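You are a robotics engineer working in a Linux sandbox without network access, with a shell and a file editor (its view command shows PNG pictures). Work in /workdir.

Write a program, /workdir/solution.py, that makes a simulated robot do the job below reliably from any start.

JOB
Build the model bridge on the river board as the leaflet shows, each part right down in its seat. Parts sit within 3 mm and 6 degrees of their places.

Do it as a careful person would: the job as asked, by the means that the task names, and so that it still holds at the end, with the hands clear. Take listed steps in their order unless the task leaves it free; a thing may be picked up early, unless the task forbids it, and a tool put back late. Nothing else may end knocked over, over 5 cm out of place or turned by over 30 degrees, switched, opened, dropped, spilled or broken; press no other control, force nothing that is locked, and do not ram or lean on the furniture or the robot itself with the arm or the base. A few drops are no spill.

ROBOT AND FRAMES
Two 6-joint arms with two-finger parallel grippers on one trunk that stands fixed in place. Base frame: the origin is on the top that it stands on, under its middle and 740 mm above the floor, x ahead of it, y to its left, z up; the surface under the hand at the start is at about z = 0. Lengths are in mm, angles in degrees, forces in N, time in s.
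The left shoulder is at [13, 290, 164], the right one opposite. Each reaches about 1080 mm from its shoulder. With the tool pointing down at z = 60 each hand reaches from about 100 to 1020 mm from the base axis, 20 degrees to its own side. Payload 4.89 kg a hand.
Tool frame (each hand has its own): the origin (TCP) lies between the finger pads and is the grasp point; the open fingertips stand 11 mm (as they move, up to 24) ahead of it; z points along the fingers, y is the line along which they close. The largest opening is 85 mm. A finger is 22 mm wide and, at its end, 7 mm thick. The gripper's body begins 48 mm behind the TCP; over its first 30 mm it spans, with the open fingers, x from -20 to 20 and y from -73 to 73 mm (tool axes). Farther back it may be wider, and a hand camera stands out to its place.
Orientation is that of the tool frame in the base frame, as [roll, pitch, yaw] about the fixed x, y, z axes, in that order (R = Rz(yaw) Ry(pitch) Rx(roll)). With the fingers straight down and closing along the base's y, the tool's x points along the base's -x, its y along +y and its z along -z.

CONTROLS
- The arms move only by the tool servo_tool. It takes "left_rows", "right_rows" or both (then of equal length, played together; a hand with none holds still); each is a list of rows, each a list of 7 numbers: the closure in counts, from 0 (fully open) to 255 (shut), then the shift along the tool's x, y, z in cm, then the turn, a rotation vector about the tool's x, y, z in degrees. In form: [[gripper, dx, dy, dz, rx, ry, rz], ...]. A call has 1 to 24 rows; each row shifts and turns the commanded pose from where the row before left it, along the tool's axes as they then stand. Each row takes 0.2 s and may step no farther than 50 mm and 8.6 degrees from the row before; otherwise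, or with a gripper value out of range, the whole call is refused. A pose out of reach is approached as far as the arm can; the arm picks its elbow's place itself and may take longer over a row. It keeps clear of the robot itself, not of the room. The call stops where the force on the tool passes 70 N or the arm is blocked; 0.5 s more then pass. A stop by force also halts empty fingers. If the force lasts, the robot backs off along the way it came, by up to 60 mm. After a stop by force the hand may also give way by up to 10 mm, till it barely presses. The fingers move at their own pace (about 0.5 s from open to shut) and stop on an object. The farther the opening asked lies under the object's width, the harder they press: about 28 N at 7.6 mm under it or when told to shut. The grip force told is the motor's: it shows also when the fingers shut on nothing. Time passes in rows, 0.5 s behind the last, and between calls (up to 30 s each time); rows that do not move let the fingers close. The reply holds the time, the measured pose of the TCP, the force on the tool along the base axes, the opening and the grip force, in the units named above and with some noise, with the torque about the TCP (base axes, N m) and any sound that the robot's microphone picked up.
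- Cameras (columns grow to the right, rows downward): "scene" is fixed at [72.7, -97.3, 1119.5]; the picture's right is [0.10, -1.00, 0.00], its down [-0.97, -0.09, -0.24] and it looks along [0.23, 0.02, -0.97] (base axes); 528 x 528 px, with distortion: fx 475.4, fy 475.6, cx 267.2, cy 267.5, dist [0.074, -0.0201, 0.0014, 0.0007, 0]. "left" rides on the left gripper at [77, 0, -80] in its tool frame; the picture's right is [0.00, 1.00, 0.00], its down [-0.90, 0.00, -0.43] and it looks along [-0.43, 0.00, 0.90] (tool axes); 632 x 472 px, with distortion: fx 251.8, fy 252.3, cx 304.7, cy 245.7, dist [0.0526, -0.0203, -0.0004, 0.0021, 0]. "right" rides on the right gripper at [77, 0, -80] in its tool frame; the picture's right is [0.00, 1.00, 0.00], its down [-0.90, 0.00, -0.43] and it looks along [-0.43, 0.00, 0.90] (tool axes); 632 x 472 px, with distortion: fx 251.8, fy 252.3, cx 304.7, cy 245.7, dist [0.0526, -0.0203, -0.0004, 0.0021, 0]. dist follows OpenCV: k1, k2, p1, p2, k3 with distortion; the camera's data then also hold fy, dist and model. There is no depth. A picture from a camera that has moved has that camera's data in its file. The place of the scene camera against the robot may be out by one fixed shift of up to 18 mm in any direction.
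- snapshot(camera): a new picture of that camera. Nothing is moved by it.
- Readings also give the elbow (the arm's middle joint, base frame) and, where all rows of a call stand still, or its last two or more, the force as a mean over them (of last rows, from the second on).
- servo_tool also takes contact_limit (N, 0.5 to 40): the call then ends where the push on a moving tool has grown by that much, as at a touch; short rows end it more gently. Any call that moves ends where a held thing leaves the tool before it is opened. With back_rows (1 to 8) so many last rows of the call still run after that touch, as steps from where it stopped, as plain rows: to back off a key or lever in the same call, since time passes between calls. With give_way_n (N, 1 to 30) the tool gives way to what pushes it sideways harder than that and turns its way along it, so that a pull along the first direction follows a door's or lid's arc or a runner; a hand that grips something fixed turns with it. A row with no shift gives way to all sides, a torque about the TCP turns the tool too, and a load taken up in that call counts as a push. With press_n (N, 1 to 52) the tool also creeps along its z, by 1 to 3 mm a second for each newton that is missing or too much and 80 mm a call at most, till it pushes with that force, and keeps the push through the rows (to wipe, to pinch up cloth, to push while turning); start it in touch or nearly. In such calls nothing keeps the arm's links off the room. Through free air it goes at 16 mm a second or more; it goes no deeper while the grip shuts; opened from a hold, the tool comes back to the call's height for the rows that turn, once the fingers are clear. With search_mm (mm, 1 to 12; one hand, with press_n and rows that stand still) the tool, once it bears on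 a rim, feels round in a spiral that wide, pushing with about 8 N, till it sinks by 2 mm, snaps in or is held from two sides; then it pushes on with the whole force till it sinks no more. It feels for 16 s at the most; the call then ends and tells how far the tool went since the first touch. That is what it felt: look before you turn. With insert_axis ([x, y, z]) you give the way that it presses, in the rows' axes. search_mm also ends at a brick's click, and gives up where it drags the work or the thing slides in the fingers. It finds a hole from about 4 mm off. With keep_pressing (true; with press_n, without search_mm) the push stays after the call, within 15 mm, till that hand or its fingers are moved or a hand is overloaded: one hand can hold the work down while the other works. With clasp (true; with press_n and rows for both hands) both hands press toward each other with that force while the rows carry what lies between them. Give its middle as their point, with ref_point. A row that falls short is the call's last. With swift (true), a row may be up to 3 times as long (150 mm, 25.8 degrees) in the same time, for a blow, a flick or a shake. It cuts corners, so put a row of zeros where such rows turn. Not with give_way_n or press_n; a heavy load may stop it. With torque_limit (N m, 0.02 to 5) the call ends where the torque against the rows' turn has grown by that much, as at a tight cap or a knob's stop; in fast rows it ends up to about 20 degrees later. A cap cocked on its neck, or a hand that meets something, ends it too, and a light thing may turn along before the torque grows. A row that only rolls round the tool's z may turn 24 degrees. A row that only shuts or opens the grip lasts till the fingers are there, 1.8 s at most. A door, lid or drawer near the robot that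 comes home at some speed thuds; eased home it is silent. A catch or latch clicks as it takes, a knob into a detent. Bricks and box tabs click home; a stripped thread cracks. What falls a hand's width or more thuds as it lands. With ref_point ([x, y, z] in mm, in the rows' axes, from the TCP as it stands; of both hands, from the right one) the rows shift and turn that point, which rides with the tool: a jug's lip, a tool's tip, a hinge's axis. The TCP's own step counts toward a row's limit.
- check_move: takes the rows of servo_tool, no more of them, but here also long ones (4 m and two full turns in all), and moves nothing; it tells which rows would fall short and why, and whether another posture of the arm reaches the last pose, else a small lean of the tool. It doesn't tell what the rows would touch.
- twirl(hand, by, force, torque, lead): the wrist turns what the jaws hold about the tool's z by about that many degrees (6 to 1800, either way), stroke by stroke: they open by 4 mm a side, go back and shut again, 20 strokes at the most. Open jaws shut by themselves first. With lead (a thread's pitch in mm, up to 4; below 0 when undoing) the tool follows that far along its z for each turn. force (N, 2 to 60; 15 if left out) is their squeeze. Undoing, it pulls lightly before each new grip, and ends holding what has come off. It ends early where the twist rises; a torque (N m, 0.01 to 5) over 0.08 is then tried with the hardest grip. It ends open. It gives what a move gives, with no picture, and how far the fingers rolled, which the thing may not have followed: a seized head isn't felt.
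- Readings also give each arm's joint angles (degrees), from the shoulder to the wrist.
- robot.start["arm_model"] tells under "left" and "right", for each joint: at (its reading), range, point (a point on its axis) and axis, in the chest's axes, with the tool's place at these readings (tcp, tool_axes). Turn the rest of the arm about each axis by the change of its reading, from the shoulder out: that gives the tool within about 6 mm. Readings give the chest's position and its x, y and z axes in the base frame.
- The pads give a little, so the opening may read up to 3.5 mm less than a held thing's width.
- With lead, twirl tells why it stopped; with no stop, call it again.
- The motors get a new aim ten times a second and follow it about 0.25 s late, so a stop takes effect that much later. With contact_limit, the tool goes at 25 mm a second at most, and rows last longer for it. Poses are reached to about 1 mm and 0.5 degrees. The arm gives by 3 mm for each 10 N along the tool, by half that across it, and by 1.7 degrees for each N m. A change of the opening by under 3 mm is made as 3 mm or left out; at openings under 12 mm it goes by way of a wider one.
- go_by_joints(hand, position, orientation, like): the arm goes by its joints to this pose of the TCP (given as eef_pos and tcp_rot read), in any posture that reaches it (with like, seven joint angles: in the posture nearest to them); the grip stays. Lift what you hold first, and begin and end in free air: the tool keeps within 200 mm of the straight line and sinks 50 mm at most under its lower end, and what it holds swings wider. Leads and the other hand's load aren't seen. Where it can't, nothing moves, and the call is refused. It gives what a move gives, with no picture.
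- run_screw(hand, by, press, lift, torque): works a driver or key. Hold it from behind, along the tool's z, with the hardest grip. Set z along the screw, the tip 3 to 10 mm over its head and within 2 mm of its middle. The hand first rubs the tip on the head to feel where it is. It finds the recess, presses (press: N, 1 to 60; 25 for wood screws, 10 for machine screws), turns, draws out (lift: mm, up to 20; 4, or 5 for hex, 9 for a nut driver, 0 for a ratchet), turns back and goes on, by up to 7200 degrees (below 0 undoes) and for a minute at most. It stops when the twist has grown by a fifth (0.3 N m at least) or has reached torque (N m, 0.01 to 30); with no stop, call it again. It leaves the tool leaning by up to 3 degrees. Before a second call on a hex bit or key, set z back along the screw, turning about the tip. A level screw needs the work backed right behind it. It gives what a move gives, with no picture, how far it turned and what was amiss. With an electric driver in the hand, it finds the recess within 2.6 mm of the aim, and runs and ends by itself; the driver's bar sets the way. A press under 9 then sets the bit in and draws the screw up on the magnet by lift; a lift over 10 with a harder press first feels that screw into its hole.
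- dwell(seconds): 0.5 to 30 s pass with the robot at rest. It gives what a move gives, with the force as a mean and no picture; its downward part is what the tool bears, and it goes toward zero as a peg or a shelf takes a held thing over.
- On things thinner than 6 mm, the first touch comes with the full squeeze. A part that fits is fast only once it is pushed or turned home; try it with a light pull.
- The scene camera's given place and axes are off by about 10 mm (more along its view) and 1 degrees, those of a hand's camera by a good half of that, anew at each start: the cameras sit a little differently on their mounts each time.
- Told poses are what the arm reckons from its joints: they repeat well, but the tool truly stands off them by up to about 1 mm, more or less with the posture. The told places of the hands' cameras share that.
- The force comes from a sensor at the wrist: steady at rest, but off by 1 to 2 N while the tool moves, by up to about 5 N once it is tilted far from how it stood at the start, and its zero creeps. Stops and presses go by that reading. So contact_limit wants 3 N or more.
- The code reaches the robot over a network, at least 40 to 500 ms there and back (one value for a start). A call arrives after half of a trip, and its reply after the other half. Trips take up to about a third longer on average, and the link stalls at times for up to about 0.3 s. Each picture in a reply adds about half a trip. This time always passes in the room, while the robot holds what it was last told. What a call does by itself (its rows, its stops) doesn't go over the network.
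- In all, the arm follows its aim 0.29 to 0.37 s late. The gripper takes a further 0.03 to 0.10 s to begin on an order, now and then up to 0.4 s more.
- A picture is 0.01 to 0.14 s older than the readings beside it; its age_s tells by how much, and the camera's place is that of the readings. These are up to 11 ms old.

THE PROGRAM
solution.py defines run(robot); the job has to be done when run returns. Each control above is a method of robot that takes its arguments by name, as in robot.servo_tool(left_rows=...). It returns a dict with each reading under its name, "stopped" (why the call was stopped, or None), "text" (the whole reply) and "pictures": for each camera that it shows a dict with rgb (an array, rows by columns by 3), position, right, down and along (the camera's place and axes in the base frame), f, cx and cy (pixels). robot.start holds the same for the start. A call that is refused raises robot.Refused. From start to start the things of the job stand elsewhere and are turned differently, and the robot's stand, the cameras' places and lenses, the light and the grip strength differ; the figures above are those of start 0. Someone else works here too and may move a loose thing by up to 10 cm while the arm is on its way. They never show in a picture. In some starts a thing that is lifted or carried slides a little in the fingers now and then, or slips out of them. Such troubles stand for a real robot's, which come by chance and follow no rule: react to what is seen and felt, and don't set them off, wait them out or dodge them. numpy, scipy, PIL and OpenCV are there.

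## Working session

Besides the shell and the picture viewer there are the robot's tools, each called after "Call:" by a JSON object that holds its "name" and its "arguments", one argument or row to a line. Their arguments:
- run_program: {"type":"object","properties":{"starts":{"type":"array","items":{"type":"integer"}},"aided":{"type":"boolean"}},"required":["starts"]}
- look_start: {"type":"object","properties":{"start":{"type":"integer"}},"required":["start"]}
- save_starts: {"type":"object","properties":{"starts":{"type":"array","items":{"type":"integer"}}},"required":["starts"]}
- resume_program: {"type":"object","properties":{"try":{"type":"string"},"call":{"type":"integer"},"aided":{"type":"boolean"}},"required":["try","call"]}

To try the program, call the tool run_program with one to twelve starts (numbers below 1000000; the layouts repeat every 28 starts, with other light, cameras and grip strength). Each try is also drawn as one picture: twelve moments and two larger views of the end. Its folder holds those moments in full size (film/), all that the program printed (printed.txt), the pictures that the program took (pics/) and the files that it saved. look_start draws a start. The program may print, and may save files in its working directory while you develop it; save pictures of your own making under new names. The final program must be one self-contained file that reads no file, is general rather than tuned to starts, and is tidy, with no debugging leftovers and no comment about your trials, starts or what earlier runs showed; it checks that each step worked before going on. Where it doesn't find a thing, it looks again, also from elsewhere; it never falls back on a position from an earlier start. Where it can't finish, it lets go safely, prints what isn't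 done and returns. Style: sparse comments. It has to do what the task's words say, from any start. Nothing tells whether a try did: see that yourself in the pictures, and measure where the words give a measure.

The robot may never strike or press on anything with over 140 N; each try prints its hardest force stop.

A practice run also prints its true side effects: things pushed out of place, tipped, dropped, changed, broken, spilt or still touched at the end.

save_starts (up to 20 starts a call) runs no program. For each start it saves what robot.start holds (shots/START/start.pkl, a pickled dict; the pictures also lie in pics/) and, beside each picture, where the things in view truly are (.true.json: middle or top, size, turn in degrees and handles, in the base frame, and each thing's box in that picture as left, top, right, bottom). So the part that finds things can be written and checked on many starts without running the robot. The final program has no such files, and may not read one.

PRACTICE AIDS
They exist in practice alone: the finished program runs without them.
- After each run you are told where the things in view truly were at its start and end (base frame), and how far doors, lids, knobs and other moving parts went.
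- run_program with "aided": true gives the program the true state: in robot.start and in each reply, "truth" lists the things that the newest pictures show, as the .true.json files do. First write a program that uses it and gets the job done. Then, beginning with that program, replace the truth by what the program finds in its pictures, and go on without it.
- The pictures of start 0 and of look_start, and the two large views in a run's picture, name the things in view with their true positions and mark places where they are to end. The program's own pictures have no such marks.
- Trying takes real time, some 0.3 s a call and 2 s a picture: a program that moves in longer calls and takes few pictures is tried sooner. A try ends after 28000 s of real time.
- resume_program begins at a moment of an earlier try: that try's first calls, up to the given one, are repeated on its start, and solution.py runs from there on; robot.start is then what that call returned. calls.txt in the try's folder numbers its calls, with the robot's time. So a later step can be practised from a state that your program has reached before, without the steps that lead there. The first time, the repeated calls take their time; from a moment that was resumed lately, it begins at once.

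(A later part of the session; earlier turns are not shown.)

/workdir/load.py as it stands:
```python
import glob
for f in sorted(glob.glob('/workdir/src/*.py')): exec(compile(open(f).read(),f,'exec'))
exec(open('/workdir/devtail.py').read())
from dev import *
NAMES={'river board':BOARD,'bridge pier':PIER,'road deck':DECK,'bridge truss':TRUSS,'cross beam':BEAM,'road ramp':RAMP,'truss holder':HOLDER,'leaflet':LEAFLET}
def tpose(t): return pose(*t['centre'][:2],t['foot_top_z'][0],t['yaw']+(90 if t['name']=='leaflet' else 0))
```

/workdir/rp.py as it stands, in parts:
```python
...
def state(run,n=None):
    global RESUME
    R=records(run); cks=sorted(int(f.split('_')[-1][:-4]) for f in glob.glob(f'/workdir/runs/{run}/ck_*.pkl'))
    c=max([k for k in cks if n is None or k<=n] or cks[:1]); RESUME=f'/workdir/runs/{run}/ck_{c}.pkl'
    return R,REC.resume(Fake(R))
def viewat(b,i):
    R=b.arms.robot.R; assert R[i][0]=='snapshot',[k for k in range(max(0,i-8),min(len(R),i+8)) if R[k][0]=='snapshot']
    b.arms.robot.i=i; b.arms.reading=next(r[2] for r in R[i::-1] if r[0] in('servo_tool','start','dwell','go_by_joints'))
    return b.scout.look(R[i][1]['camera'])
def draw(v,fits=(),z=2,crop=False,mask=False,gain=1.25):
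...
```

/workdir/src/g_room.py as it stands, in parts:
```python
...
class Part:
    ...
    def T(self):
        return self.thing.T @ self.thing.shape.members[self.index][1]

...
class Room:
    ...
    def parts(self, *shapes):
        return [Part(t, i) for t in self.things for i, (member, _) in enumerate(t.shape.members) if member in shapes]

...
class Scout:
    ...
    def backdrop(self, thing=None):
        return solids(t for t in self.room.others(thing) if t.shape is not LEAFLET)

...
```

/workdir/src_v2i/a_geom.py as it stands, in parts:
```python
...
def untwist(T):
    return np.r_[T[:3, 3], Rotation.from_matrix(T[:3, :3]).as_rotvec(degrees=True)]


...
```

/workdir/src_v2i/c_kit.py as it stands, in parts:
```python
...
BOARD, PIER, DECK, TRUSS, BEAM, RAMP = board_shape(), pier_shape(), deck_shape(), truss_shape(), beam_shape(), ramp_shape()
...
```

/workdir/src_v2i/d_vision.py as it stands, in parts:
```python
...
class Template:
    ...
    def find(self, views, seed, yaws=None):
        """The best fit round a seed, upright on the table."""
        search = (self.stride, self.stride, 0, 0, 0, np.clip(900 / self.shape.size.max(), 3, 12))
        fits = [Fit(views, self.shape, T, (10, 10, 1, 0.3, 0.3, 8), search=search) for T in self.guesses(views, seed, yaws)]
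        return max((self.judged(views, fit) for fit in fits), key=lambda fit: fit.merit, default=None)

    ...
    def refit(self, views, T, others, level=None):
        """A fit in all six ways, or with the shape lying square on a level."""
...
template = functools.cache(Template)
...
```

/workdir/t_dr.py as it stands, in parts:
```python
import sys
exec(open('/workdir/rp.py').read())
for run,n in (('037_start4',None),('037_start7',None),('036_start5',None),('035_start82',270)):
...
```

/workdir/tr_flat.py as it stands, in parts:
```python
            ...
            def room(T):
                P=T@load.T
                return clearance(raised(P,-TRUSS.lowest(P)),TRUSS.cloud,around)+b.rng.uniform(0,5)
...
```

```bash
cd /workdir && export OMP_NUM_THREADS=1 OPENBLAS_NUM_THREADS=1 && cat src/d_vision.py
```

```text
# ---------------------------------------------------------------- seeing

# Log colour ratios (red to green, both to blue), measured from the table's.
CHROMA = {"table": (0.0, 0.0), "stone": (-0.01, 0.07), "road": (-0.10, -0.15), "paper": (-0.06, -0.07),
          "white": (-0.06, -0.05), "wood": (0.11, 0.30), "green": (-0.43, 0.26), "blue": (-0.45, -0.55),
          "red": (0.85, 0.45), "yellow": (0.16, 1.10), "any": (0.0, 0.0)}
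# Where each colour's pixels lie: across and along the drift of the light's colour, and in brightness.
WINDOWS = {"stone": ((-0.12, -0.09, -0.038, -0.018), (-0.04, 0.0, 0.18, 0.26)),
           "road": ((-0.07, -0.04, 0.03, 0.06), (-0.35, -0.25, -0.1, -0.05), (-2.0, -1.5, 0.25, 0.45)),
           "paper": ((-0.09, -0.06, -0.012, 0.005), (-0.2, -0.14, -0.02, 0.02), (-0.1, 0.15, 3, 4)),
           "wood": ((-0.22, -0.16, -0.03, 0.01), (0.13, 0.2, 0.5, 0.62)),
           "green": ((-0.9, -0.75, -0.42, -0.28), (0.0, 0.12, 0.4, 0.52)),
           "blue": ((-0.35, -0.25, 0.02, 0.08), (-1.2, -0.9, -0.3, -0.15)),
           "red": ((0.3, 0.45, 1.2, 1.5), (0.1, 0.25, 0.9, 1.2)),
           "yellow": ((-1.5, -1.2, -0.28, -0.19), (0.38, 0.5, 2.2, 2.6))}
COLOURS = list(CHROMA)
CHROMAS = np.array(list(CHROMA.values()))
VIVID = [COLOURS.index(c) for c in ("road", "green", "blue", "red", "yellow")]


def sample(image, uv):
    flat = uv.reshape(-1, 2).astype(np.float32)
    rows = np.resize(flat, (len(flat) // 1024 + 1, 1024, 2))
    values = cv2.remap(image, rows, None, cv2.INTER_LINEAR, borderMode=cv2.BORDER_CONSTANT)
    return values.reshape(-1, *image.shape[2:])[:len(flat)].reshape(uv.shape[:-1] + image.shape[2:])


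def cast(eye, rays, solids):
    """For each ray the depth, colour, face normal and index of the first solid that it meets."""
    depth, colour = np.full(len(rays), np.inf), np.zeros(len(rays), int)
    normal, index = np.zeros((len(rays), 3)), np.full(len(rays), -1)
    ways = unit(rays)
    for i, solid in enumerate(solids):
        middle = solid.points.mean(0) - eye
        spare = middle @ middle - ((solid.points - middle - eye) ** 2).sum(1).max()
        near = np.flatnonzero(ways @ middle > (np.sqrt(spare) if spare > 0 else -np.inf))
        if len(near):
            t, face = solid.meet(eye, rays[near])
            first = t < depth[near]
            hit = near[first]
            depth[hit], colour[hit], index[hit] = t[first], COLOURS.index(solid.colour), i
            normal[hit] = UP if solid.round else solid.planes[face[first], :3]
    return depth, colour, normal, index


def told_place(picture):
    T = np.eye(4)
    T[:3, :3] = Rotation.from_matrix(np.column_stack([picture[k] for k in ("right", "down", "along")])).as_matrix()
    T[:3, 3] = picture["position"]
    return T


class Camera:
    """A pinhole at a pose, with the parts of the picture that the robot leaves free."""

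    def __init__(self, picture, T):
        self.focal, self.centre = np.array([picture["f"], picture["fy"]]), np.array([picture["cx"], picture["cy"]])
        self.size, self.T = np.array(picture["rgb"].shape[1::-1]), T

    def project(self, points):
        local = (points - self.T[:3, 3]) @ self.T[:3, :3]
        return local[..., :2] / np.maximum(local[..., 2:], 5.0) * self.focal + self.centre, local[..., 2]

    def rays(self, uv):
        return np.c_[(uv - self.centre) / self.focal, np.ones(len(uv))] @ self.T[:3, :3].T

    def on_level(self, uv, z):
        rays = self.rays(uv)
        return self.T[:3, 3] + rays * ((z - self.T[2, 3]) / np.minimum(rays[:, 2], -0.05))[:, None]

    def cover(self, mask, points, value):
        depth = self.project(points)[1] - 8
        front, back = points[depth > 0], points[depth <= 0]
        if len(front):
            share = depth[depth > 0, None] / (depth[depth > 0, None] - depth[depth <= 0])
            cut = front[:, None] + share[..., None] * (back - front[:, None])
            uv = self.project(np.r_[front, cut.reshape(-1, 3)])[0]
            cv2.fillConvexPoly(mask, cv2.convexHull(uv.round().astype(np.int32)), value)


class View(Camera):
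    """One picture, straightened and prepared for finding colours and edges."""

    def __init__(self, picture, told, mount, tints, gripper, links):
        super().__init__(picture, told @ mount)
        self.told = told
        K = np.array([[self.focal[0], 0, self.centre[0]], [0, self.focal[1], self.centre[1]], [0, 0, 1]])
        maps = cv2.initUndistortRectifyMap(K, np.array(picture["dist"], float), None, K, tuple(self.size), cv2.CV_32FC1)
        rgb = cv2.remap(picture["rgb"], *maps, cv2.INTER_CUBIC, borderMode=cv2.BORDER_REPLICATE)
        self.rgb = rgb  # dev
        free = cv2.remap(np.ones(rgb.shape[:2], np.uint8), *maps, cv2.INTER_NEAREST)
        ball = unit(box_points((-1, 0, 1), (-1, 0, 1), (-1, 0, 1)))
        for a, b, radius in links:
            self.cover(free, np.vstack([a + (b - a) * t + (radius + 4) * ball for t in (0, 0.25, 0.5, 0.75, 1)]), 0)
        self.room = cv2.erode(free, np.ones((5, 5)), borderValue=0).astype(np.float32)
        for solid in gripper:
            self.cover(free, solid.points, 0)
        self.free = cv2.erode(free, np.ones((13, 13)), borderValue=1) * self.room
        self.gripper = gripper

        sharp = cv2.GaussianBlur(rgb.astype(np.float32), (0, 0), 0.6)
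        self.scale = 128 * (cv2.GaussianBlur(sharp.mean(2), (0, 0), 3.0) + 25)
        self.slopes = [cv2.Sobel(sharp, cv2.CV_32F, i, 1 - i, scale=128 / 8).round().astype(np.int16) for i in (1, 0)]
        logs = np.log(cv2.GaussianBlur(sharp, (0, 0), 0.8) + 4)
        chroma = np.dstack([logs[..., 0] - logs[..., 1], logs[..., :2].mean(2) - logs[..., 2]])
        self.light = logs.mean(2)

        # The table's tint is the commonest one in front of the robot; the camera's earlier pictures have a say too.
        u, v = box_points(np.arange(0, self.size[0], 5), np.arange(0, self.size[1], 5), (0,)).astype(int).T[:2]
        x, y, _ = self.on_level(np.c_[u, v], 0).T
        table = (self.free[v, u] > 0) & (x > -60) & (x < 450) & (np.abs(y) < 520)
        bins = np.arange(-0.2, 0.45, 0.01)
        counts = ndimage.gaussian_filter(np.histogram2d(*chroma[v, u][table].T, bins=(bins, bins))[0], 2)
        if table.mean() > 0.2 or not tints:
            tints.append(bins[np.array(np.unravel_index(counts.argmax(), counts.shape))] + 0.005)
        self.grey = np.median(tints, 0).astype(np.float32)
        alike = (self.free[v, u] > 0) & (np.abs(chroma[v, u] - self.grey).max(1) < 0.04)
        if alike.mean() > 0.05:
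            self.grey = np.median(chroma[v, u][alike], 0)
        self.chroma = chroma - self.grey
        self.light -= np.median(self.light[v, u][alike]) if alike.any() else 4.8

    def hide(self, solids):
        """Leaves out the part of the picture that a held thing covers."""
        mask = np.ones(self.free.shape, np.uint8)
        for solid in solids:
            self.cover(mask, solid.points, 0)
        self.free = self.free * cv2.erode(mask, np.ones((9, 9)), borderValue=1)

    def likeness(self):
        """For each colour, how much each pixel looks like it, from 0 to 250."""
        a, b = cv2.split(cv2.GaussianBlur(self.chroma, (0, 0), 0.7))
        maps = np.zeros((len(COLOURS), *a.shape), np.uint8)
        # Shade can be warm enough to hide the little by which the road differs from the table.
        cooled = np.clip(CHROMA["road"][1], b + 0.22 * np.clip(self.light + 0.4, -0.7, 0), b)
        for name, windows in WINDOWS.items():
            shares = [np.interp(v, w, (0, 1, 1, 0)) for v, w in zip((a - 0.65 * b, cooled if name == "road" else b, self.light), windows)]
            maps[COLOURS.index(name)] = 250 * np.min(shares, 0) + 0.5
        return maps


class Edges:
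    """The bits of a shape's edges that ought to show in a view, and what the picture holds across each."""

    def __init__(self, view, shape, T, others, reach, held=False):
        points = apply(T, shape.points)
        uv, depth = view.project(points)
        along = view.project(points + shape.tangents @ T[:3, :3].T)[0] - uv
        normal = unit(along)[:, ::-1] * [1, -1]
        keep = (depth > 25) & (np.linalg.norm(along, axis=1) * depth > 0.3 * view.focal[0])
        keep = np.flatnonzero(keep & (sample(view.room if held else view.free, uv) > 0.99))
        uv, depth, normal = uv[keep], depth[keep], normal[keep]
        solids = [s.moved(T) for s in shape.solids] + others + (view.gripper if held else [])
        rays = view.rays(np.vstack([uv - 1.4 * normal, uv, uv + 1.4 * normal]))
        met, colour, face, index = (v.reshape(3, len(uv), *v.shape[1:]) for v in cast(view.T[:3, 3], rays, solids))
        own = (index >= 0) & (index < len(shape.solids))
        shown = (met[1] > depth - 0.8) & (own[0] | own[2]) & ~(~own & (met < depth - 1.5)).any(0)
        shown &= ~(own & (colour == COLOURS.index("any")))[::2].any(0)
        crease = (colour[0] == colour[2]) & own[0] & own[2]
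        shown &= ~crease | (dot(face[0], face[2]) < 0.8)
        keep, uv, depth, normal = keep[shown], uv[shown], depth[shown], normal[shown]
        self.uv, self.normal, self.count = uv, normal, len(uv)
        self.weight = shape.weights[keep] * np.where(crease[shown], 0.6, 1.0) * np.where(points[keep, 2] < 3, 0.4, 1.0)
        self.outward = (own[0] * 1.0 - own[2])[shown]

        pull = np.c_[normal * view.focal, -dot(normal, uv - view.centre)] / depth[:, None] @ view.T[:3, :3].T @ T[:3, :3]
        self.jacobian = np.c_[pull, np.radians(np.cross(shape.points[keep], pull))]
        self.reach = reach
        across = uv[:, None] + np.arange(-reach - 2, reach + 3)[:, None] * normal[:, None]
        (gx, gy), (nx, ny) = (sample(g, across) for g in view.slopes), normal.T[:, :, None, None]
        steep, sideways = gx * nx + gy * ny, gx * ny - gy * nx
        colour, own = colour[::2, shown], own[::2, shown]
        contrast = CHROMAS[colour[1]] - CHROMAS[colour[0]]
        size = np.linalg.norm(contrast, axis=1)[:, None]

        # Next to a strong colour, a mix of the channels that is blind to the other side ignores its shading too.
        a, b = (CHROMAS[colour] + view.grey).transpose(2, 0, 1)
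        tints = unit(np.exp(np.stack([a / 2, -a / 2, -b], -1)))
        vivid = (own & np.isin(colour, VIVID)).astype(float)
        sign = (vivid[1] - vivid[0])[:, None] * (size > 0.35)
        mix = sign * (np.where(sign > 0, tints[1], tints[0]) - dot(*tints)[:, None] * np.where(sign > 0, tints[0], tints[1]))
        slope, sideways = (np.where(sign != 0, dot(g, unit(mix)[:, None]), np.sqrt((g * g).mean(-1))) for g in (steep, sideways))
        rounded = (colour == COLOURS.index("stone")).all(0)
        slope[rounded] = 1.4 * ndimage.gaussian_filter1d(slope[rounded], 1.3)
        faint = np.where(sign != 0, 0.012 + 0.04 * np.linalg.norm(mix, axis=1)[:, None], 0.016)
        strength = (np.maximum(slope - 0.7 * np.abs(sideways), 0) / (sample(view.scale, across) + 1e-3))[:, 2:-2] ** 2
        chroma = sample(view.chroma, across)
        share = dot(chroma[:, 4:] - chroma[:, :-4], contrast[:, None]) / (size ** 2 + 1e-9)
        doubt = np.clip(1 - size / 0.25, 0.05, 1)
        before, middle, after = slope[:, 1:-3], slope[:, 2:-2], slope[:, 3:-1]
        peak = (middle > before) & (middle >= after) & (sample(view.room, across)[:, 2:-2] > 0.99)
        self.response = peak * strength / (strength + faint ** 2) * (doubt + (1 - doubt) * np.clip(share / 0.35, 0, 1))
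        offset = 0.5 * (before - after) / np.minimum(before - 2 * middle + after, -1e-6)
        self.place = np.arange(-reach, reach + 1) + np.clip(offset, -0.5, 0.5)

    def votes(self, changes, blur):
        """How well the picture bears out each of these small changes of the pose."""
        table = cv2.GaussianBlur(self.response * self.weight[:, None], (2 * int(3 * blur) + 1, 1), blur) * blur * 2.5
        table = np.pad(np.minimum(table, 1), ((0, 0), (1, 1))).astype(np.float32)
        at = np.clip((changes @ self.jacobian.T + self.reach + 1.5).astype(int), 0, 2 * self.reach + 2)
        return table[np.arange(self.count), at].sum(1)

    def matches(self, change, width):
        expected = self.jacobian @ change[:6] + self.outward * change[6]
        score = self.response * np.exp(-0.5 * ((self.place - expected[:, None]) / width) ** 2)
        best = np.arange(self.count), score.argmax(1)
        return self.place[best], score[best] * self.weight


class Fit:
    """A shape's pose, drawn onto the edges in some views.

    spread: how far the guess may be off along and about the shape's axes; search: how far to scan for it."""

    def __init__(self, views, shape, guess, spread, others=(), search=(0, 0, 0, 0, 0, 0), held=False):
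        self.T, self.shape, others = guess, shape, list(others)
        search = np.array(search, float)
        for span in (search, search / 3) if search.any() else ():
            edges = [Edges(v, shape, self.T, others, 24, held) for v in views]
            jacobian = np.vstack([e.jacobian for e in edges])
            if len(jacobian) < 12:
                break
            pixels = span * np.sqrt((jacobian ** 2).mean(0))
            blur = max(1.0, pixels.max() / 9)
            steps = [np.linspace(-s, s, 2 * int(np.ceil(p / blur)) + 1) for s, p in zip(span, pixels)]
            changes = np.stack(np.meshgrid(*steps), -1).reshape(-1, 6).astype(np.float32)
            votes = sum(e.votes(changes, blur) for e in edges if e.count)
            self.T = self.T @ twist(changes[(votes * (1 - 0.03 * ((changes / (search + 1e-9)) ** 2).sum(1))).argmax()])
        # A seventh unknown lets the whole outline seem a little fatter or thinner than it is.
        prior = np.diag(1 / np.r_[spread, 0.25] ** 2)
        for widths in ((2.0, 1.5, 1.2, 1.0), (1.2, 0.9, 0.7, 0.7)):
            self.edges = [Edges(v, shape, self.T, others, 5, held) for v in views]
            jacobian, change = np.vstack([np.c_[e.jacobian, e.outward] for e in self.edges]), np.zeros(7)
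            for width in widths:
                place, weight = map(np.concatenate, zip(*(e.matches(change, width) for e in self.edges)))
                trust = weight / (0.3 ** 2 * max(1.0, weight.sum() / 40))
                normal = jacobian.T * trust @ jacobian + prior
                change = np.linalg.solve(normal, jacobian.T * trust @ place - prior @ np.r_[untwist(inv(guess) @ self.T), 0])
            self.T = self.T @ twist(change)
        self.count = len(jacobian)
        total = sum(e.weight.sum() for e in self.edges)
        self.support, self.evidence = weight.sum() / max(total, 8), weight.sum() - 0.3 * total
        self.covariance = np.linalg.inv(normal)[:6, :6]
        self.doubt = np.sqrt(np.diag(self.covariance))


def strongest(fits):
    return max(fits, key=lambda fit: fit.evidence)


class Template:
    """A shape as spots of colour within a ring that is free of its main colour, from any side."""

    def __init__(self, shape):
        self.shape, self.known = shape, np.zeros(18 * 16, bool)
        self.points, self.colours = np.zeros((18 * 16, 120, 3), np.float32), np.zeros((18 * 16, 120), int)
        self.stride = float(np.clip(shape.size[:2].min() / 4, 4, 20))
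        spots, colours, area = self.spots(UP)
        shares = np.bincount(colours, minlength=len(COLOURS)) / len(colours)
        self.main = int(np.argmax(shares * np.where(np.array(COLOURS) == "wood", 0.1, 1)))
        self.level, self.area = spots[colours == self.main, 2].mean(), area * shares[self.main]
        self.painted = np.vstack([s.points for s in shape.solids if s.colour == COLOURS[self.main]])

    def spots(self, toward):
        across = np.linalg.svd(toward[None])[2][1:]
        flat = self.shape.hull.points @ across.T
        lattice = np.arange(300)[:, None] * [0.7549, 0.5698] % 1
        eye = 1e5 * toward
        rays = ((flat.min(0) + lattice * np.ptp(flat, axis=0)) @ across - eye) / 1e5
        depth, colour, _, index = cast(eye, rays, self.shape.solids)
        shown = (index >= 0) & np.isin(colour, [COLOURS.index(c) for c in WINDOWS])
        return eye + rays[shown] * depth[shown, None], colour[shown], shown.mean() * np.ptp(flat, axis=0).prod()

    def aspects(self, towards):
        """Spots and their colours as seen from each of these directions."""
        x, y, z = unit(towards).T
        keys = (np.round(np.degrees(np.arctan2(y, x)) / 20) % 18 * 16 + np.round(np.degrees(np.arccos(z)) / 12)).astype(int)
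        for key in np.unique(keys[~self.known[keys]]):
            toward = pose(yaw=20 * (key // 16), pitch=12 * (key % 16))[:3, 2]
            spots, colours, _ = self.spots(toward)
            ways = disc(1, 0, 24)[:, :2] @ np.linalg.svd(toward[None])[2][1:]
            corners = (self.painted[(ways @ self.painted.T).argmax(1)] + self.stride * ways)[np.r_[:24, 0]]
            run = np.r_[0, np.linalg.norm(np.diff(corners, axis=0), axis=1).cumsum()]
            ring = np.column_stack([np.interp(np.linspace(0, run[-1], 40, endpoint=False), run, c) for c in corners.T])
            self.points[key], self.known[key] = np.r_[np.resize(spots, (80, 3)), ring], True
            self.colours[key] = np.r_[np.resize(colours, 80), np.full(40, self.main)]
        return self.points[keys], self.colours[keys]

    def scores(self, views, poses):
        """For each pose: how well the colours agree, and what share of the spots is in sight."""
        turns, places, agreement, seen = poses[:, :3, :3], poses[:, :3, 3], 0, 0
        for view in views:
            points, colours = self.aspects(np.einsum("nji,nj->ni", turns, view.T[:3, 3] - places) - self.shape.middle)
            uv = view.project(points @ turns.transpose(0, 2, 1) + places[:, None])[0]
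            u, v = (np.clip(uv[..., i] + 0.5, 0, view.size[i] - 1).astype(int) for i in (0, 1))
            free = view.free[v, u]
            alike = view.likeness[colours, v, u] * free / 250
            agreement += alike[:, :80].mean(1) - alike[:, 80:].mean(1)
            seen += free[:, :80].mean(1)
        return agreement / np.maximum(seen, 0.6), seen

    def agreement(self, views, T):
        return [float(v[0]) for v in self.scores(views, T[None])]

    def judged(self, views, fit):
        fit.colour, fit.seen = self.agreement(views, fit.T)
        fit.merit = fit.support + 0.5 * fit.colour
        return fit

    def seeds(self, view, unexplained, colour=None):
        """Places of the patches of its main colour that are near enough and of a likely size."""
        mask = ((view.likeness[COLOURS.index(colour) if colour else self.main] > 125) & unexplained).astype(np.uint8)
        mask = cv2.morphologyEx(mask, cv2.MORPH_OPEN, np.ones((3, 3)))
        labels = cv2.connectedComponents(cv2.dilate(mask, np.ones((5, 5))))[1]
        found = []
        for i, box in enumerate(ndimage.find_objects(labels), 1):
            v, u = np.nonzero((labels[box] == i) & (mask[box] > 0))
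            points = view.on_level(np.c_[u + box[1].start, v + box[0].start], self.level)
            area = (view.project(points)[1] ** 3).sum() / view.focal.prod() / max(view.T[2, 3] - self.level, 30)
            middle = np.median(points, 0)
            near = np.linalg.norm(middle - view.T[:3, 3]) < 500 + self.shape.size.max()
            if area > 0.15 * self.area and len(u) > 25 and near:
                found.append((abs(np.log(area / self.area)), middle))
        return [middle for _, middle in sorted(found, key=lambda f: f[0])[:6]]

    def guesses(self, views, seed, yaws=None):
        """The few likeliest poses round a seed, upright on the table."""
        turn = float(np.clip(1200 / self.shape.size[:2].max(), 5, 15))
        yaws = np.arange(0, self.shape.period, turn) if yaws is None else yaws

        def scan(middle, reach, stride, yaws):
            steps = stride * np.arange(-int(reach / stride), int(reach / stride) + 1)
            grid = box_points(middle[0] + steps, middle[1] + steps, yaws)
            return grid, self.scores(views, twists(grid * [1, 1, 0], grid * UP))[0]

        grid, score = scan(seed, 0.45 * self.shape.size.max(), 1.5 * self.stride, yaws)
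        found, least = [], max(0.3, 0.75 * score.max())
        while len(found) < 3 and score.max() > least:
            best = grid[score.argmax()]
            alike = np.abs(wrap(grid[:, 2] - best[2], self.shape.period)) < 25
            score[alike & (np.linalg.norm((grid - best)[:, :2], axis=1) < 2.4 * self.stride)] = 0
            near, fine = scan(best, 1.5 * self.stride, self.stride / 2, best[2] + np.arange(-3, 4) * turn / 2)
            x, y, yaw = near[fine.argmax()]
            found.append(pose(x, y, 0, yaw))
        return found

    def find(self, views, seed, yaws=None):
        """The best fit round a seed, upright on the table."""
        search = (self.stride, self.stride, 0, 0, 0, np.clip(900 / self.shape.size.max(), 3, 12))
        fits = [Fit(views, self.shape, T, (10, 10, 1, 0.3, 0.3, 8), search=search) for T in self.guesses(views, seed, yaws)]
        return max((self.judged(views, fit) for fit in fits), key=lambda fit: fit.merit, default=None)

    def tumbled_guesses(self, views, eye, seed):
        """The few likeliest poses of any kind on the line from the eye through a seed, by trial and improvement."""
        rng, n, size, centring = np.random.default_rng(0), 4000, self.shape.size.max(), pose(*-self.shape.middle)

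        def rate(poses):
            lowest = (poses[:, 2, :3] @ (self.shape.hull.points - self.shape.middle).T).min(1) + poses[:, 2, 3]
            return self.scores(views, poses @ centring)[0] + np.minimum(lowest + 3, 0) / 60

        spins = Rotation.random(n, rng).as_rotvec(degrees=True)
        spins[::2] = np.array([[0, 0, 0], [90, 0, 0], [-90, 0, 0], [0, 90, 0], [0, -90, 0], [180, 0, 0]])[rng.integers(6, size=n // 2)]
        places = seed + (eye - seed) / (eye - seed)[2] * (2 + rng.exponential(35, (n, 1)) - seed[2])
        poses = twists(places + rng.normal(0, 0.08 * size, (n, 3)) * [1, 1, 0], UP * rng.uniform(0, 360, (n, 1))) @ twists(0 * spins, spins)
        poses = poses[np.argsort(-rate(poses))[:48]]
        for step in (1, 1, 0.7, 0.7, 0.5, 0.5, 0.3, 0.3):
            changes = step * rng.normal(0, [0.06 * size] * 3 + [12] * 3, (40, 6)) * (rng.random((40, 6)) < 0.5)
            changes[0] = 0
            trials = poses[:, None] @ twists(changes[:, :3], changes[:, 3:])
            scores = rate(trials.reshape(-1, 4, 4)).reshape(len(poses), -1)
            poses = trials[np.arange(len(poses)), scores.argmax(1)]
        found, scores = [], scores.max(1)
        for i in np.argsort(-scores):
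            if scores[i] > max(0.3, 0.7 * scores.max()) and all(self.shape.apart(poses[i] @ centring, T) > 0.12 * size for T in found):
                found.append(poses[i] @ centring)
        return found[:5]

    def refit(self, views, T, others, level=None):
        """A fit in all six ways, or with the shape lying square on a level."""
        if level is None:
            turn = np.clip(700 / self.shape.size[[[1, 2], [0, 2], [0, 1]]].max(1), 4, 12)
            for search in ((4, 4, 4, 0, 0, 0), (0, 0, 0, *turn), (2, 2, 2, 0, 0, 0)):
                fit = Fit(views, self.shape, T, (5, 5, 5, 8, 8, 8), others, search)
                T = fit.T
        else:
            up, turn = T[2, :3], min(5, 500 / self.shape.size.max())
            fit = Fit(views, self.shape, self.shape.laid(T, level), by_axis(up, 0.7, 5, 4, 0.25), others, by_axis(up, 0, 4, turn, 0))
        fit.level = level
        return self.judged(views, fit)

    def find_tumbled(self, views, guesses, others):
        """The best fit of any kind; colours tell little of which way up a part lies, so the best are flipped and slid as well."""
        shape = self.shape

        def flips(T):
            return [T] + [turned(T, 180 * axis, apply(T, shape.middle)) for axis in T[:3, :3].T[:1 + 2 * (shape.period == 360)]]

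        def worth(fit):
            return fit.merit * max(fit.evidence, 0) ** 0.5 * (1 if fit.level is None else 1.15)

        fits = sorted((self.refit(views, T, others) for T in guesses), key=lambda fit: -fit.merit)[:2]
        for flipped in [T for fit in fits for T in flips(fit.T)]:
            slid = strongest(Fit(views, shape, T, (5, 5, 5, 8, 8, 8), others, (5, 5, 5, 0, 0, 0)) for T in shape.slides(flipped))
            fits.append(self.refit(views, slid.T, others))
        fits += [self.refit(views, fit.T, others, level) for fit in fits for level in (0.0, BOARD.size[2])
                 if shape.apart(fit.T, shape.laid(fit.T, level)) < 9]
        return max((fit for fit in fits if shape.lowest(fit.T) > -4 and clearance(fit.T, shape.cloud, others) > -8), key=worth, default=None)


template = functools.cache(Template)


def calibrate(sightings, board):
    """The mounts of the cameras and the place of the board that best explain its fits in views from many sides."""
    cameras = sorted({sighting[0] for sighting in sightings})
    terms = []
    for camera, told, seen, covariance in sightings:
        lever = inv(seen)
        sway = np.column_stack([untwist(lever @ twist(v) @ inv(lever)) for v in np.diag([0.35] * 3 + [0.04] * 3)])
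        spread = covariance + sway @ sway.T
        terms.append((6 * cameras.index(camera) + 3, told, seen, np.linalg.inv(np.linalg.cholesky(spread))))

    def errors(x):
        place = board @ pose(x[0], x[1], 0, x[2])
        misses = [w @ untwist(inv(told @ twist(x[i:i + 6]) @ seen) @ place) for i, told, seen, w in terms]
        return np.concatenate(misses + [(x[3:].reshape(-1, 6) / [5, 5, 5, 0.6, 0.6, 0.6]).ravel()])

    x = least_squares(errors, np.zeros(3 + 6 * len(cameras)), loss="soft_l1", f_scale=2.0).x
    return {c: twist(x[3 + 6 * i:9 + 6 * i]) for i, c in enumerate(cameras)}, board @ pose(x[0], x[1], 0, x[2])
```

```bash
cd /workdir && cat src/c_kit.py; cat devtail.py | head -80
```

```text
# ---------------------------------------------------------------- the kit

def block(xs, ys, zs, colour):
    return Solid(box_points(xs, ys, zs), colour)


def plate(outline, half, colour):
    """An outline in the x-z plane, with a thickness along y."""
    return Solid([(x, y, z) for x, z in outline for y in (-half, half)], colour)


def patch(xs, ys, z, colour, layer=1):
    """Colour printed on a level face."""
    return block(xs, ys, (z - 0.3, z + 0.02 * layer), colour)


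def disc(radius, z, sides=12):
    angles = np.arange(sides) * 2 * np.pi / sides
    return np.c_[radius * np.cos(angles), radius * np.sin(angles), np.full(sides, z)]


class Shape:
    """A kind of thing: its solids as seen, its bodies as bumped into, and samples along its edges."""

    def __init__(self, name, solids, bodies=None, period=180, samples=None):
        self.name, self.solids, self.period, self.members = name, solids, period, [(self, np.eye(4))]
        self.hull = Solid(np.vstack([s.points for s in solids]))
        self.bodies = bodies or [self.hull]
        self.size = np.ptp(self.hull.points, axis=0)
        self.middle = (self.hull.points.max(0) + self.hull.points.min(0)) / 2
        self.points, self.tangents, self.weights = samples or edge_samples(solids, np.clip(self.size.max() / 45, 1.5, 6.0))

    def cloud(self):
        return np.vstack([surface_points(s.points, 6.0) for s in self.bodies])

    def lowest(self, T):
        return apply(T, self.hull.points)[:, 2].min()

    def apart(self, A, B):
        """How far a corner has to go from one pose to the other."""
        twins = [apply(B @ pose(yaw=turn), self.hull.points) for turn in range(0, 360, self.period)]
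        return np.linalg.norm(twins - apply(A, self.hull.points), axis=2).max(1).min()

    def slides(self, T, share=0.25):
        """Poses in steps along its length, out to a share of that either way."""
        n = int(share * self.size.max() / 10)
        return [T @ pose(*(10 * i * (self.size == self.size.max()))) for i in range(-n, n + 1)]

    def laid(self, T, level):
        """The nearest pose in which it lies square on this level."""
        axis = T[:3, np.abs(T[2, :3]).argmax()]
        T = turned(T, swing(axis * np.sign(axis[2]), UP), apply(T, self.middle))
        return raised(T, level - self.lowest(T))


def moved(solids, T):
    return [s.moved(T) for s in solids]


def joined(name, members, period=360):
    """One shape out of several (shape, pose) pairs."""
    samples = zip(*((apply(T, s.points), s.tangents @ T[:3, :3].T, s.weights) for s, T in members))
    shape = Shape(name, [b for s, T in members for b in moved(s.solids, T)], [b for s, T in members for b in moved(s.bodies, T)],
                  period, [np.concatenate(column) for column in samples])
    shape.members = members
    return shape


def edge_samples(solids, step):
    """Points, directions and weights along the edges; of two that run close together the upper, later one counts."""
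    samples, taken = [], np.zeros((0, 2, 3))
    for solid in (s for s in reversed(solids) if s.colour != "any"):
        for a, b in sorted(solid.edges(), key=lambda ends: -ends[0][2] - ends[1][2]):
            length = np.linalg.norm(b - a)
            if length > 2.2:
                n, inset = max(3, int(length / step)), min(1.5 / length, 0.3)
                points = a + (b - a) * np.linspace(inset, 1 - inset, n)[:, None]
                beside = taken[np.abs(unit(taken[:, 1] - taken[:, 0]) @ (b - a)) > 0.99 * length]
                gaps = segment_gap(points[:, None], points[:, None], beside[:, 0], beside[:, 1])
                samples += [(p, (b - a) / length, (6 / n) ** 0.5) for p in points[(gaps > 1.15).all(1)]]
                taken = np.r_[taken, [(a, b)]]
    return map(np.array, zip(*samples))


def board_shape():
    outline = [(sx * x, sy * y) for x, y in ((225, 47), (222.7, 52.7), (217, 55)) for sx in (1, -1) for sy in (1, -1)]
    solids = [Solid([(x, y, z) for x, y in outline for z in zs], colour)
              for zs, colour in (((0, 19.9), "wood"), ((19.7, 20), "green"))]
    solids.append(patch((-55, 55), (-55.01, 55.01), 20, "blue"))
    for s in (1, -1):
        solids += [patch((s * 54, s * 71), (-55.02, 55.02), 20, "any", 2),
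                   patch((s * 75.7, s * 100.3), (-28.3, 28.3), 20, "wood"),
                   patch((s * 104.6, s * 215.2), (-22.3, 22.3), 20, "wood")]
    return Shape("board", solids)


def pier_shape():
    body = Solid(np.r_[box_points((-11.95, 11.95), (-27.9, 27.9), (1, 33.9)), box_points((-11, 11), (-27, 27), (0,))], "stone")
    peg = Solid(np.r_[disc(4, 33.8), disc(4, 42.5), disc(2.2, 46)], "wood", True)
    return Shape("pier", [body, peg], [body, peg])


def deck_shape():
    solids = [block((-103, 103), (-29, 29), (0, 13.9), "wood"), patch((-103.01, 103.01), (-29.01, 29.01), 14, "road", 0)]
    solids += [patch((-84.3, 84.3), (y - 3.3, y + 3.3), 14, "wood") for y in (-22, 22)]
    solids += [patch((x - 7, x + 7), (-1.2, 1.2), 14, "white") for x in range(-56, 57, 28)]
    return Shape("deck", solids)


def truss_shape():
    pieces = [[(-82.8, 0), (82.8, 0), (84, 1.2), (84, 14), (82.1, 18), (-82.1, 18), (-84, 14), (-84, 1.2)],
              [(-64.2, 55), (64.2, 55), (58.9, 66), (-58.9, 66)]]
    for s in (1, -1):
        pieces += [[(s * x, z) for x, z in outline] for outline in (
            [(84, 14), (58.9, 66), (49.5, 66), (74.5, 14)],
            [(5.3, 65), (5.3, 70.5), (6.8, 72), (35.2, 72), (36.7, 70.5), (36.7, 65)],
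            [(47.3, 65), (47.3, 70.5), (48.8, 72), (56, 72), (59.38, 65)])]
    solids = [plate(outline, 3, "red") for outline in pieces]
    return Shape("truss", solids + [plate([(-73, 18), (73, 18), (55, 55), (-55, 55)], 2.9, "any")])


def beam_shape():
    pieces = [[(-31, 7), (31, 7), (31, 20), (-31, 20)],
              [(-17.2, 0), (17.2, 0), (18.7, 1.5), (18.7, 8), (-18.7, 8), (-18.7, 1.5)]]
    pieces += [[(s * x, z) for x, z in ((26.8, 0), (31, 0), (31, 8), (25.3, 8), (25.3, 1.5))] for s in (1, -1)]
    return Shape("beam", [plate(outline, 5, "yellow").moved(pose(yaw=90)) for outline in pieces])


def ramp_shape():
    slope = pose(z=28, pitch=-np.degrees(np.arctan2(40, 110)))
    solids = [plate([(-55, 0), (55, 0), (55, 48), (-55, 8)], 22, "wood"), patch((-57.5, 57.5), (-21, 21), 0, "road").moved(slope)]
    solids += [patch((x - 7, x + 7), (-1.2, 1.2), 0, "white", 2).moved(slope) for x in (-42, -14, 14, 42)]
    return Shape("ramp", solids, period=360)


BOARD, PIER, DECK, TRUSS, BEAM, RAMP = board_shape(), pier_shape(), deck_shape(), truss_shape(), beam_shape(), ramp_shape()
HOLDER = Shape("holder", [block((-55, 55), (-38, 38), (0, 26), "wood")])
RACK = joined("rack", [(HOLDER, pose()), (TRUSS, pose(0, 22, 12)), (TRUSS, pose(0, -22, 12))], 180)
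TABLE = block((-2000, 2000), (-2000, 2000), (-100, 0), "any")
FEET = [Solid(np.r_[disc(100, -100, 24), disc(100, 230, 24)] + base * [1, 1, 0]) for base in SHOULDER.values()]
LEAFLET = Shape("leaflet", [plate([(-96, 0), (-94, 0), (58, 264), (56, 265)], 210, "paper"), block((-94, 96), (-210, 210), (0, 1), "paper")],
                [plate([(-98, 0), (97, 0), (70, 267), (54, 267)], 212, "any")], 360)

# The leaflet's steps in their order: the seats in the board's frame, how deep they are, and which part forms them.
SEATS = {PIER: [pose(x, 0, 14) for x in (88, -88)],
         DECK: [pose(0, 0, 48)],
         TRUSS: [pose(0, y, 53) for y in (22, -22)],
         BEAM: [pose(x, 0, 112) for x in (0, 42, -42)],
         RAMP: [pose(160, 0, 14, 180), pose(-160, 0, 14)]}
DEPTHS = {PIER: 6, DECK: 12, TRUSS: 9, BEAM: 13, RAMP: 6}
BEARERS = {DECK: PIER, TRUSS: DECK, BEAM: TRUSS}
import pickle, os, time
def trace(*a):
    def f(x):
        if isinstance(x,(float,np.floating)): return f'{x:.2f}'
        if isinstance(x,np.ndarray): return '['+' '.join(f'{v:.1f}' for v in x.ravel())+']'
        return str(x)
    with open('trace.txt','a') as fh: fh.write(f'#{REC.n} '+' '.join(map(f,a))+'\n')
class Rec:
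    n=0; pics=0
    def wrap(self,robot):
        if type(robot).__name__=='Replay': return robot
        rec=self
        class R:
            Refused=robot.Refused; start=robot.start
            def __getattr__(s,name):
                def call(**kw):
                    rec.n+=1
                    try: r=getattr(robot,name)(**kw)
                    except robot.Refused as e:
                        rec.save((name,kw,('refused',str(e)))); raise
                    rec.save((name,kw,r))
                    if name=='servo_tool' and r['stopped'] and 'contact_limit' not in kw: trace('STOP',r['stopped'][:150])
                    return r
                return call
        self.save(('start',{},robot.start)); return R()
    def save(self,item):
        with open('rec.pkl','ab') as fh: pickle.dump(item,fh)
    def view(self,v): v.n=self.n
    def note(self,*a):
        with open('notes.pkl','ab') as fh: pickle.dump((self.n,*a),fh)
REC=Rec()
RESUME=None; TRIAL=None
def _known(robot):
    k={n:v for n,v in globals().items() if isinstance(v,(Shape,type)) and getattr(v,'__module__','')==Shape.__module__ or isinstance(v,Shape)}
    for i,(sh,seats) in enumerate(SEATS.items()):
        for j,T in enumerate(seats): k[f'seat{i}_{j}']=T
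        for j,g in enumerate(grips(sh)): k[f'grip{i}_{j}']=g
    k['robot']=robot
    return k
def checkpoint(self,b):
    ids={id(v):n for n,v in _known(b.arms.robot).items()}
    class P(pickle.Pickler):
        def persistent_id(s,o): return None if isinstance(o,str) else ids.get(id(o)) or ('view' if isinstance(o,View) else None)
    with open(f'ck_{self.n}.pkl','wb') as f: P(f).dump(b)
    trace('CHECKPOINT')
def resume(self,robot):
    k=_known(robot)
    class U(pickle.Unpickler):
        def persistent_load(s,n): return k.get(n)
    b=U(open(RESUME,'rb')).load(); b.scout.recent=[]; b.arms.link_room=14.0; b.__dict__.setdefault("shaken",False); b.arms.refused=[]; b.planner.failures=[f for f in b.planner.failures if len(f)==2]
    for t in b.room.things: t.views=[]
    if not hasattr(b.room.clutter,'tinted'): b.room.clutter.tinted=np.zeros(b.room.clutter.voxels.shape[:2],bool)
    return b
Rec.checkpoint=checkpoint; Rec.resume=resume
```

```bash
cd /workdir && export OMP_NUM_THREADS=1 OPENBLAS_NUM_THREADS=1 && grep -n "deck" runs/042_start122/trace.txt | head -12 | cut -c1-160 && cat > t_r.py <<'E'
exec(open('/workdir/rp.py').read())
R,b=state('042_start122',80)
part=b.room.parts(DECK)[0]; print(untwist(part.T))
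ims=[]
for i in (80,87):
    v=viewat(b,i)
    f=template(DECK).refit([v],part.T,b.scout.backdrop(part.thing),0.0)
    print(i,f.support,f.colour,f.seen,untwist(f.T))
    g=template(DECK).find([v],part.T[:3,3]); print('  find',g.support,g.colour,g.seen,untwist(g.T))
    ims.append(draw(v,[f],z=1))
cv2.imwrite('t.png',np.hstack(ims))
E
python t_r.py
```

```text
15:#30 found deck [332.9 344.3] 70.25 0.65 0.68 1.00
54:#75   chart deck left 1.97 True True 37
55:#75 move deck left 1.97 [332.9 344.2 21.5] 70.25 0.10 78 to [182.2 -11.0 48.2] True
56:#80 doubt deck 0.13 -0.31 1.00 330
57:#80 confirm deck 0.60 0.61 0.77 319 [-31.5 55.7 0.4 -0.1 0.2 2.7]
59:#80   chart deck right 2.61 True True 16
60:#80 move deck right 2.61 [269.8 333.5 21.8] 72.97 0.10 78 to [182.2 -11.0 48.2] True
61:#87 confirm deck 0.52 0.36 1.00 330 [-0.0 -0.8 0.3 0.1 -0.2 -0.0]
72:#110 SEATED deck 330 0.40 [0.3 0.2 -0.1 0.1 -1.9 -0.6] 0.64 [32.5 -0.2 -4.4 0.0 -13.9 -0.2] 168.30
73:#110   rise deck 3.40 -3.63
74:#110 SETBACK unseated deck
76:#122 examined deck [184.6 -19.7 14.0] 4 0.72 0.72 3.92 [184.1 17.3 45.4 11.3 11.3 -90.5]
[269.81 333.48   0.39  -0.1   -0.    72.97]
80 0.6014886213989792 0.612774133682251 0.7749999761581421 [269.79 333.5    0.34  -0.06   0.    72.96]
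  find 0.5745913844930404 0.6770000457763672 0.699999988079071 [261.72 306.6    0.78  -0.19  -0.16  72.96]
87 0.5196668057472965 0.35945001244544983 1.0 [270.6  333.2    0.73   0.06  -0.08  72.95]
  find 0.7396378764107879 0.5280500650405884 1.0 [278.78 359.92   0.76   0.05   0.07  72.96]
```

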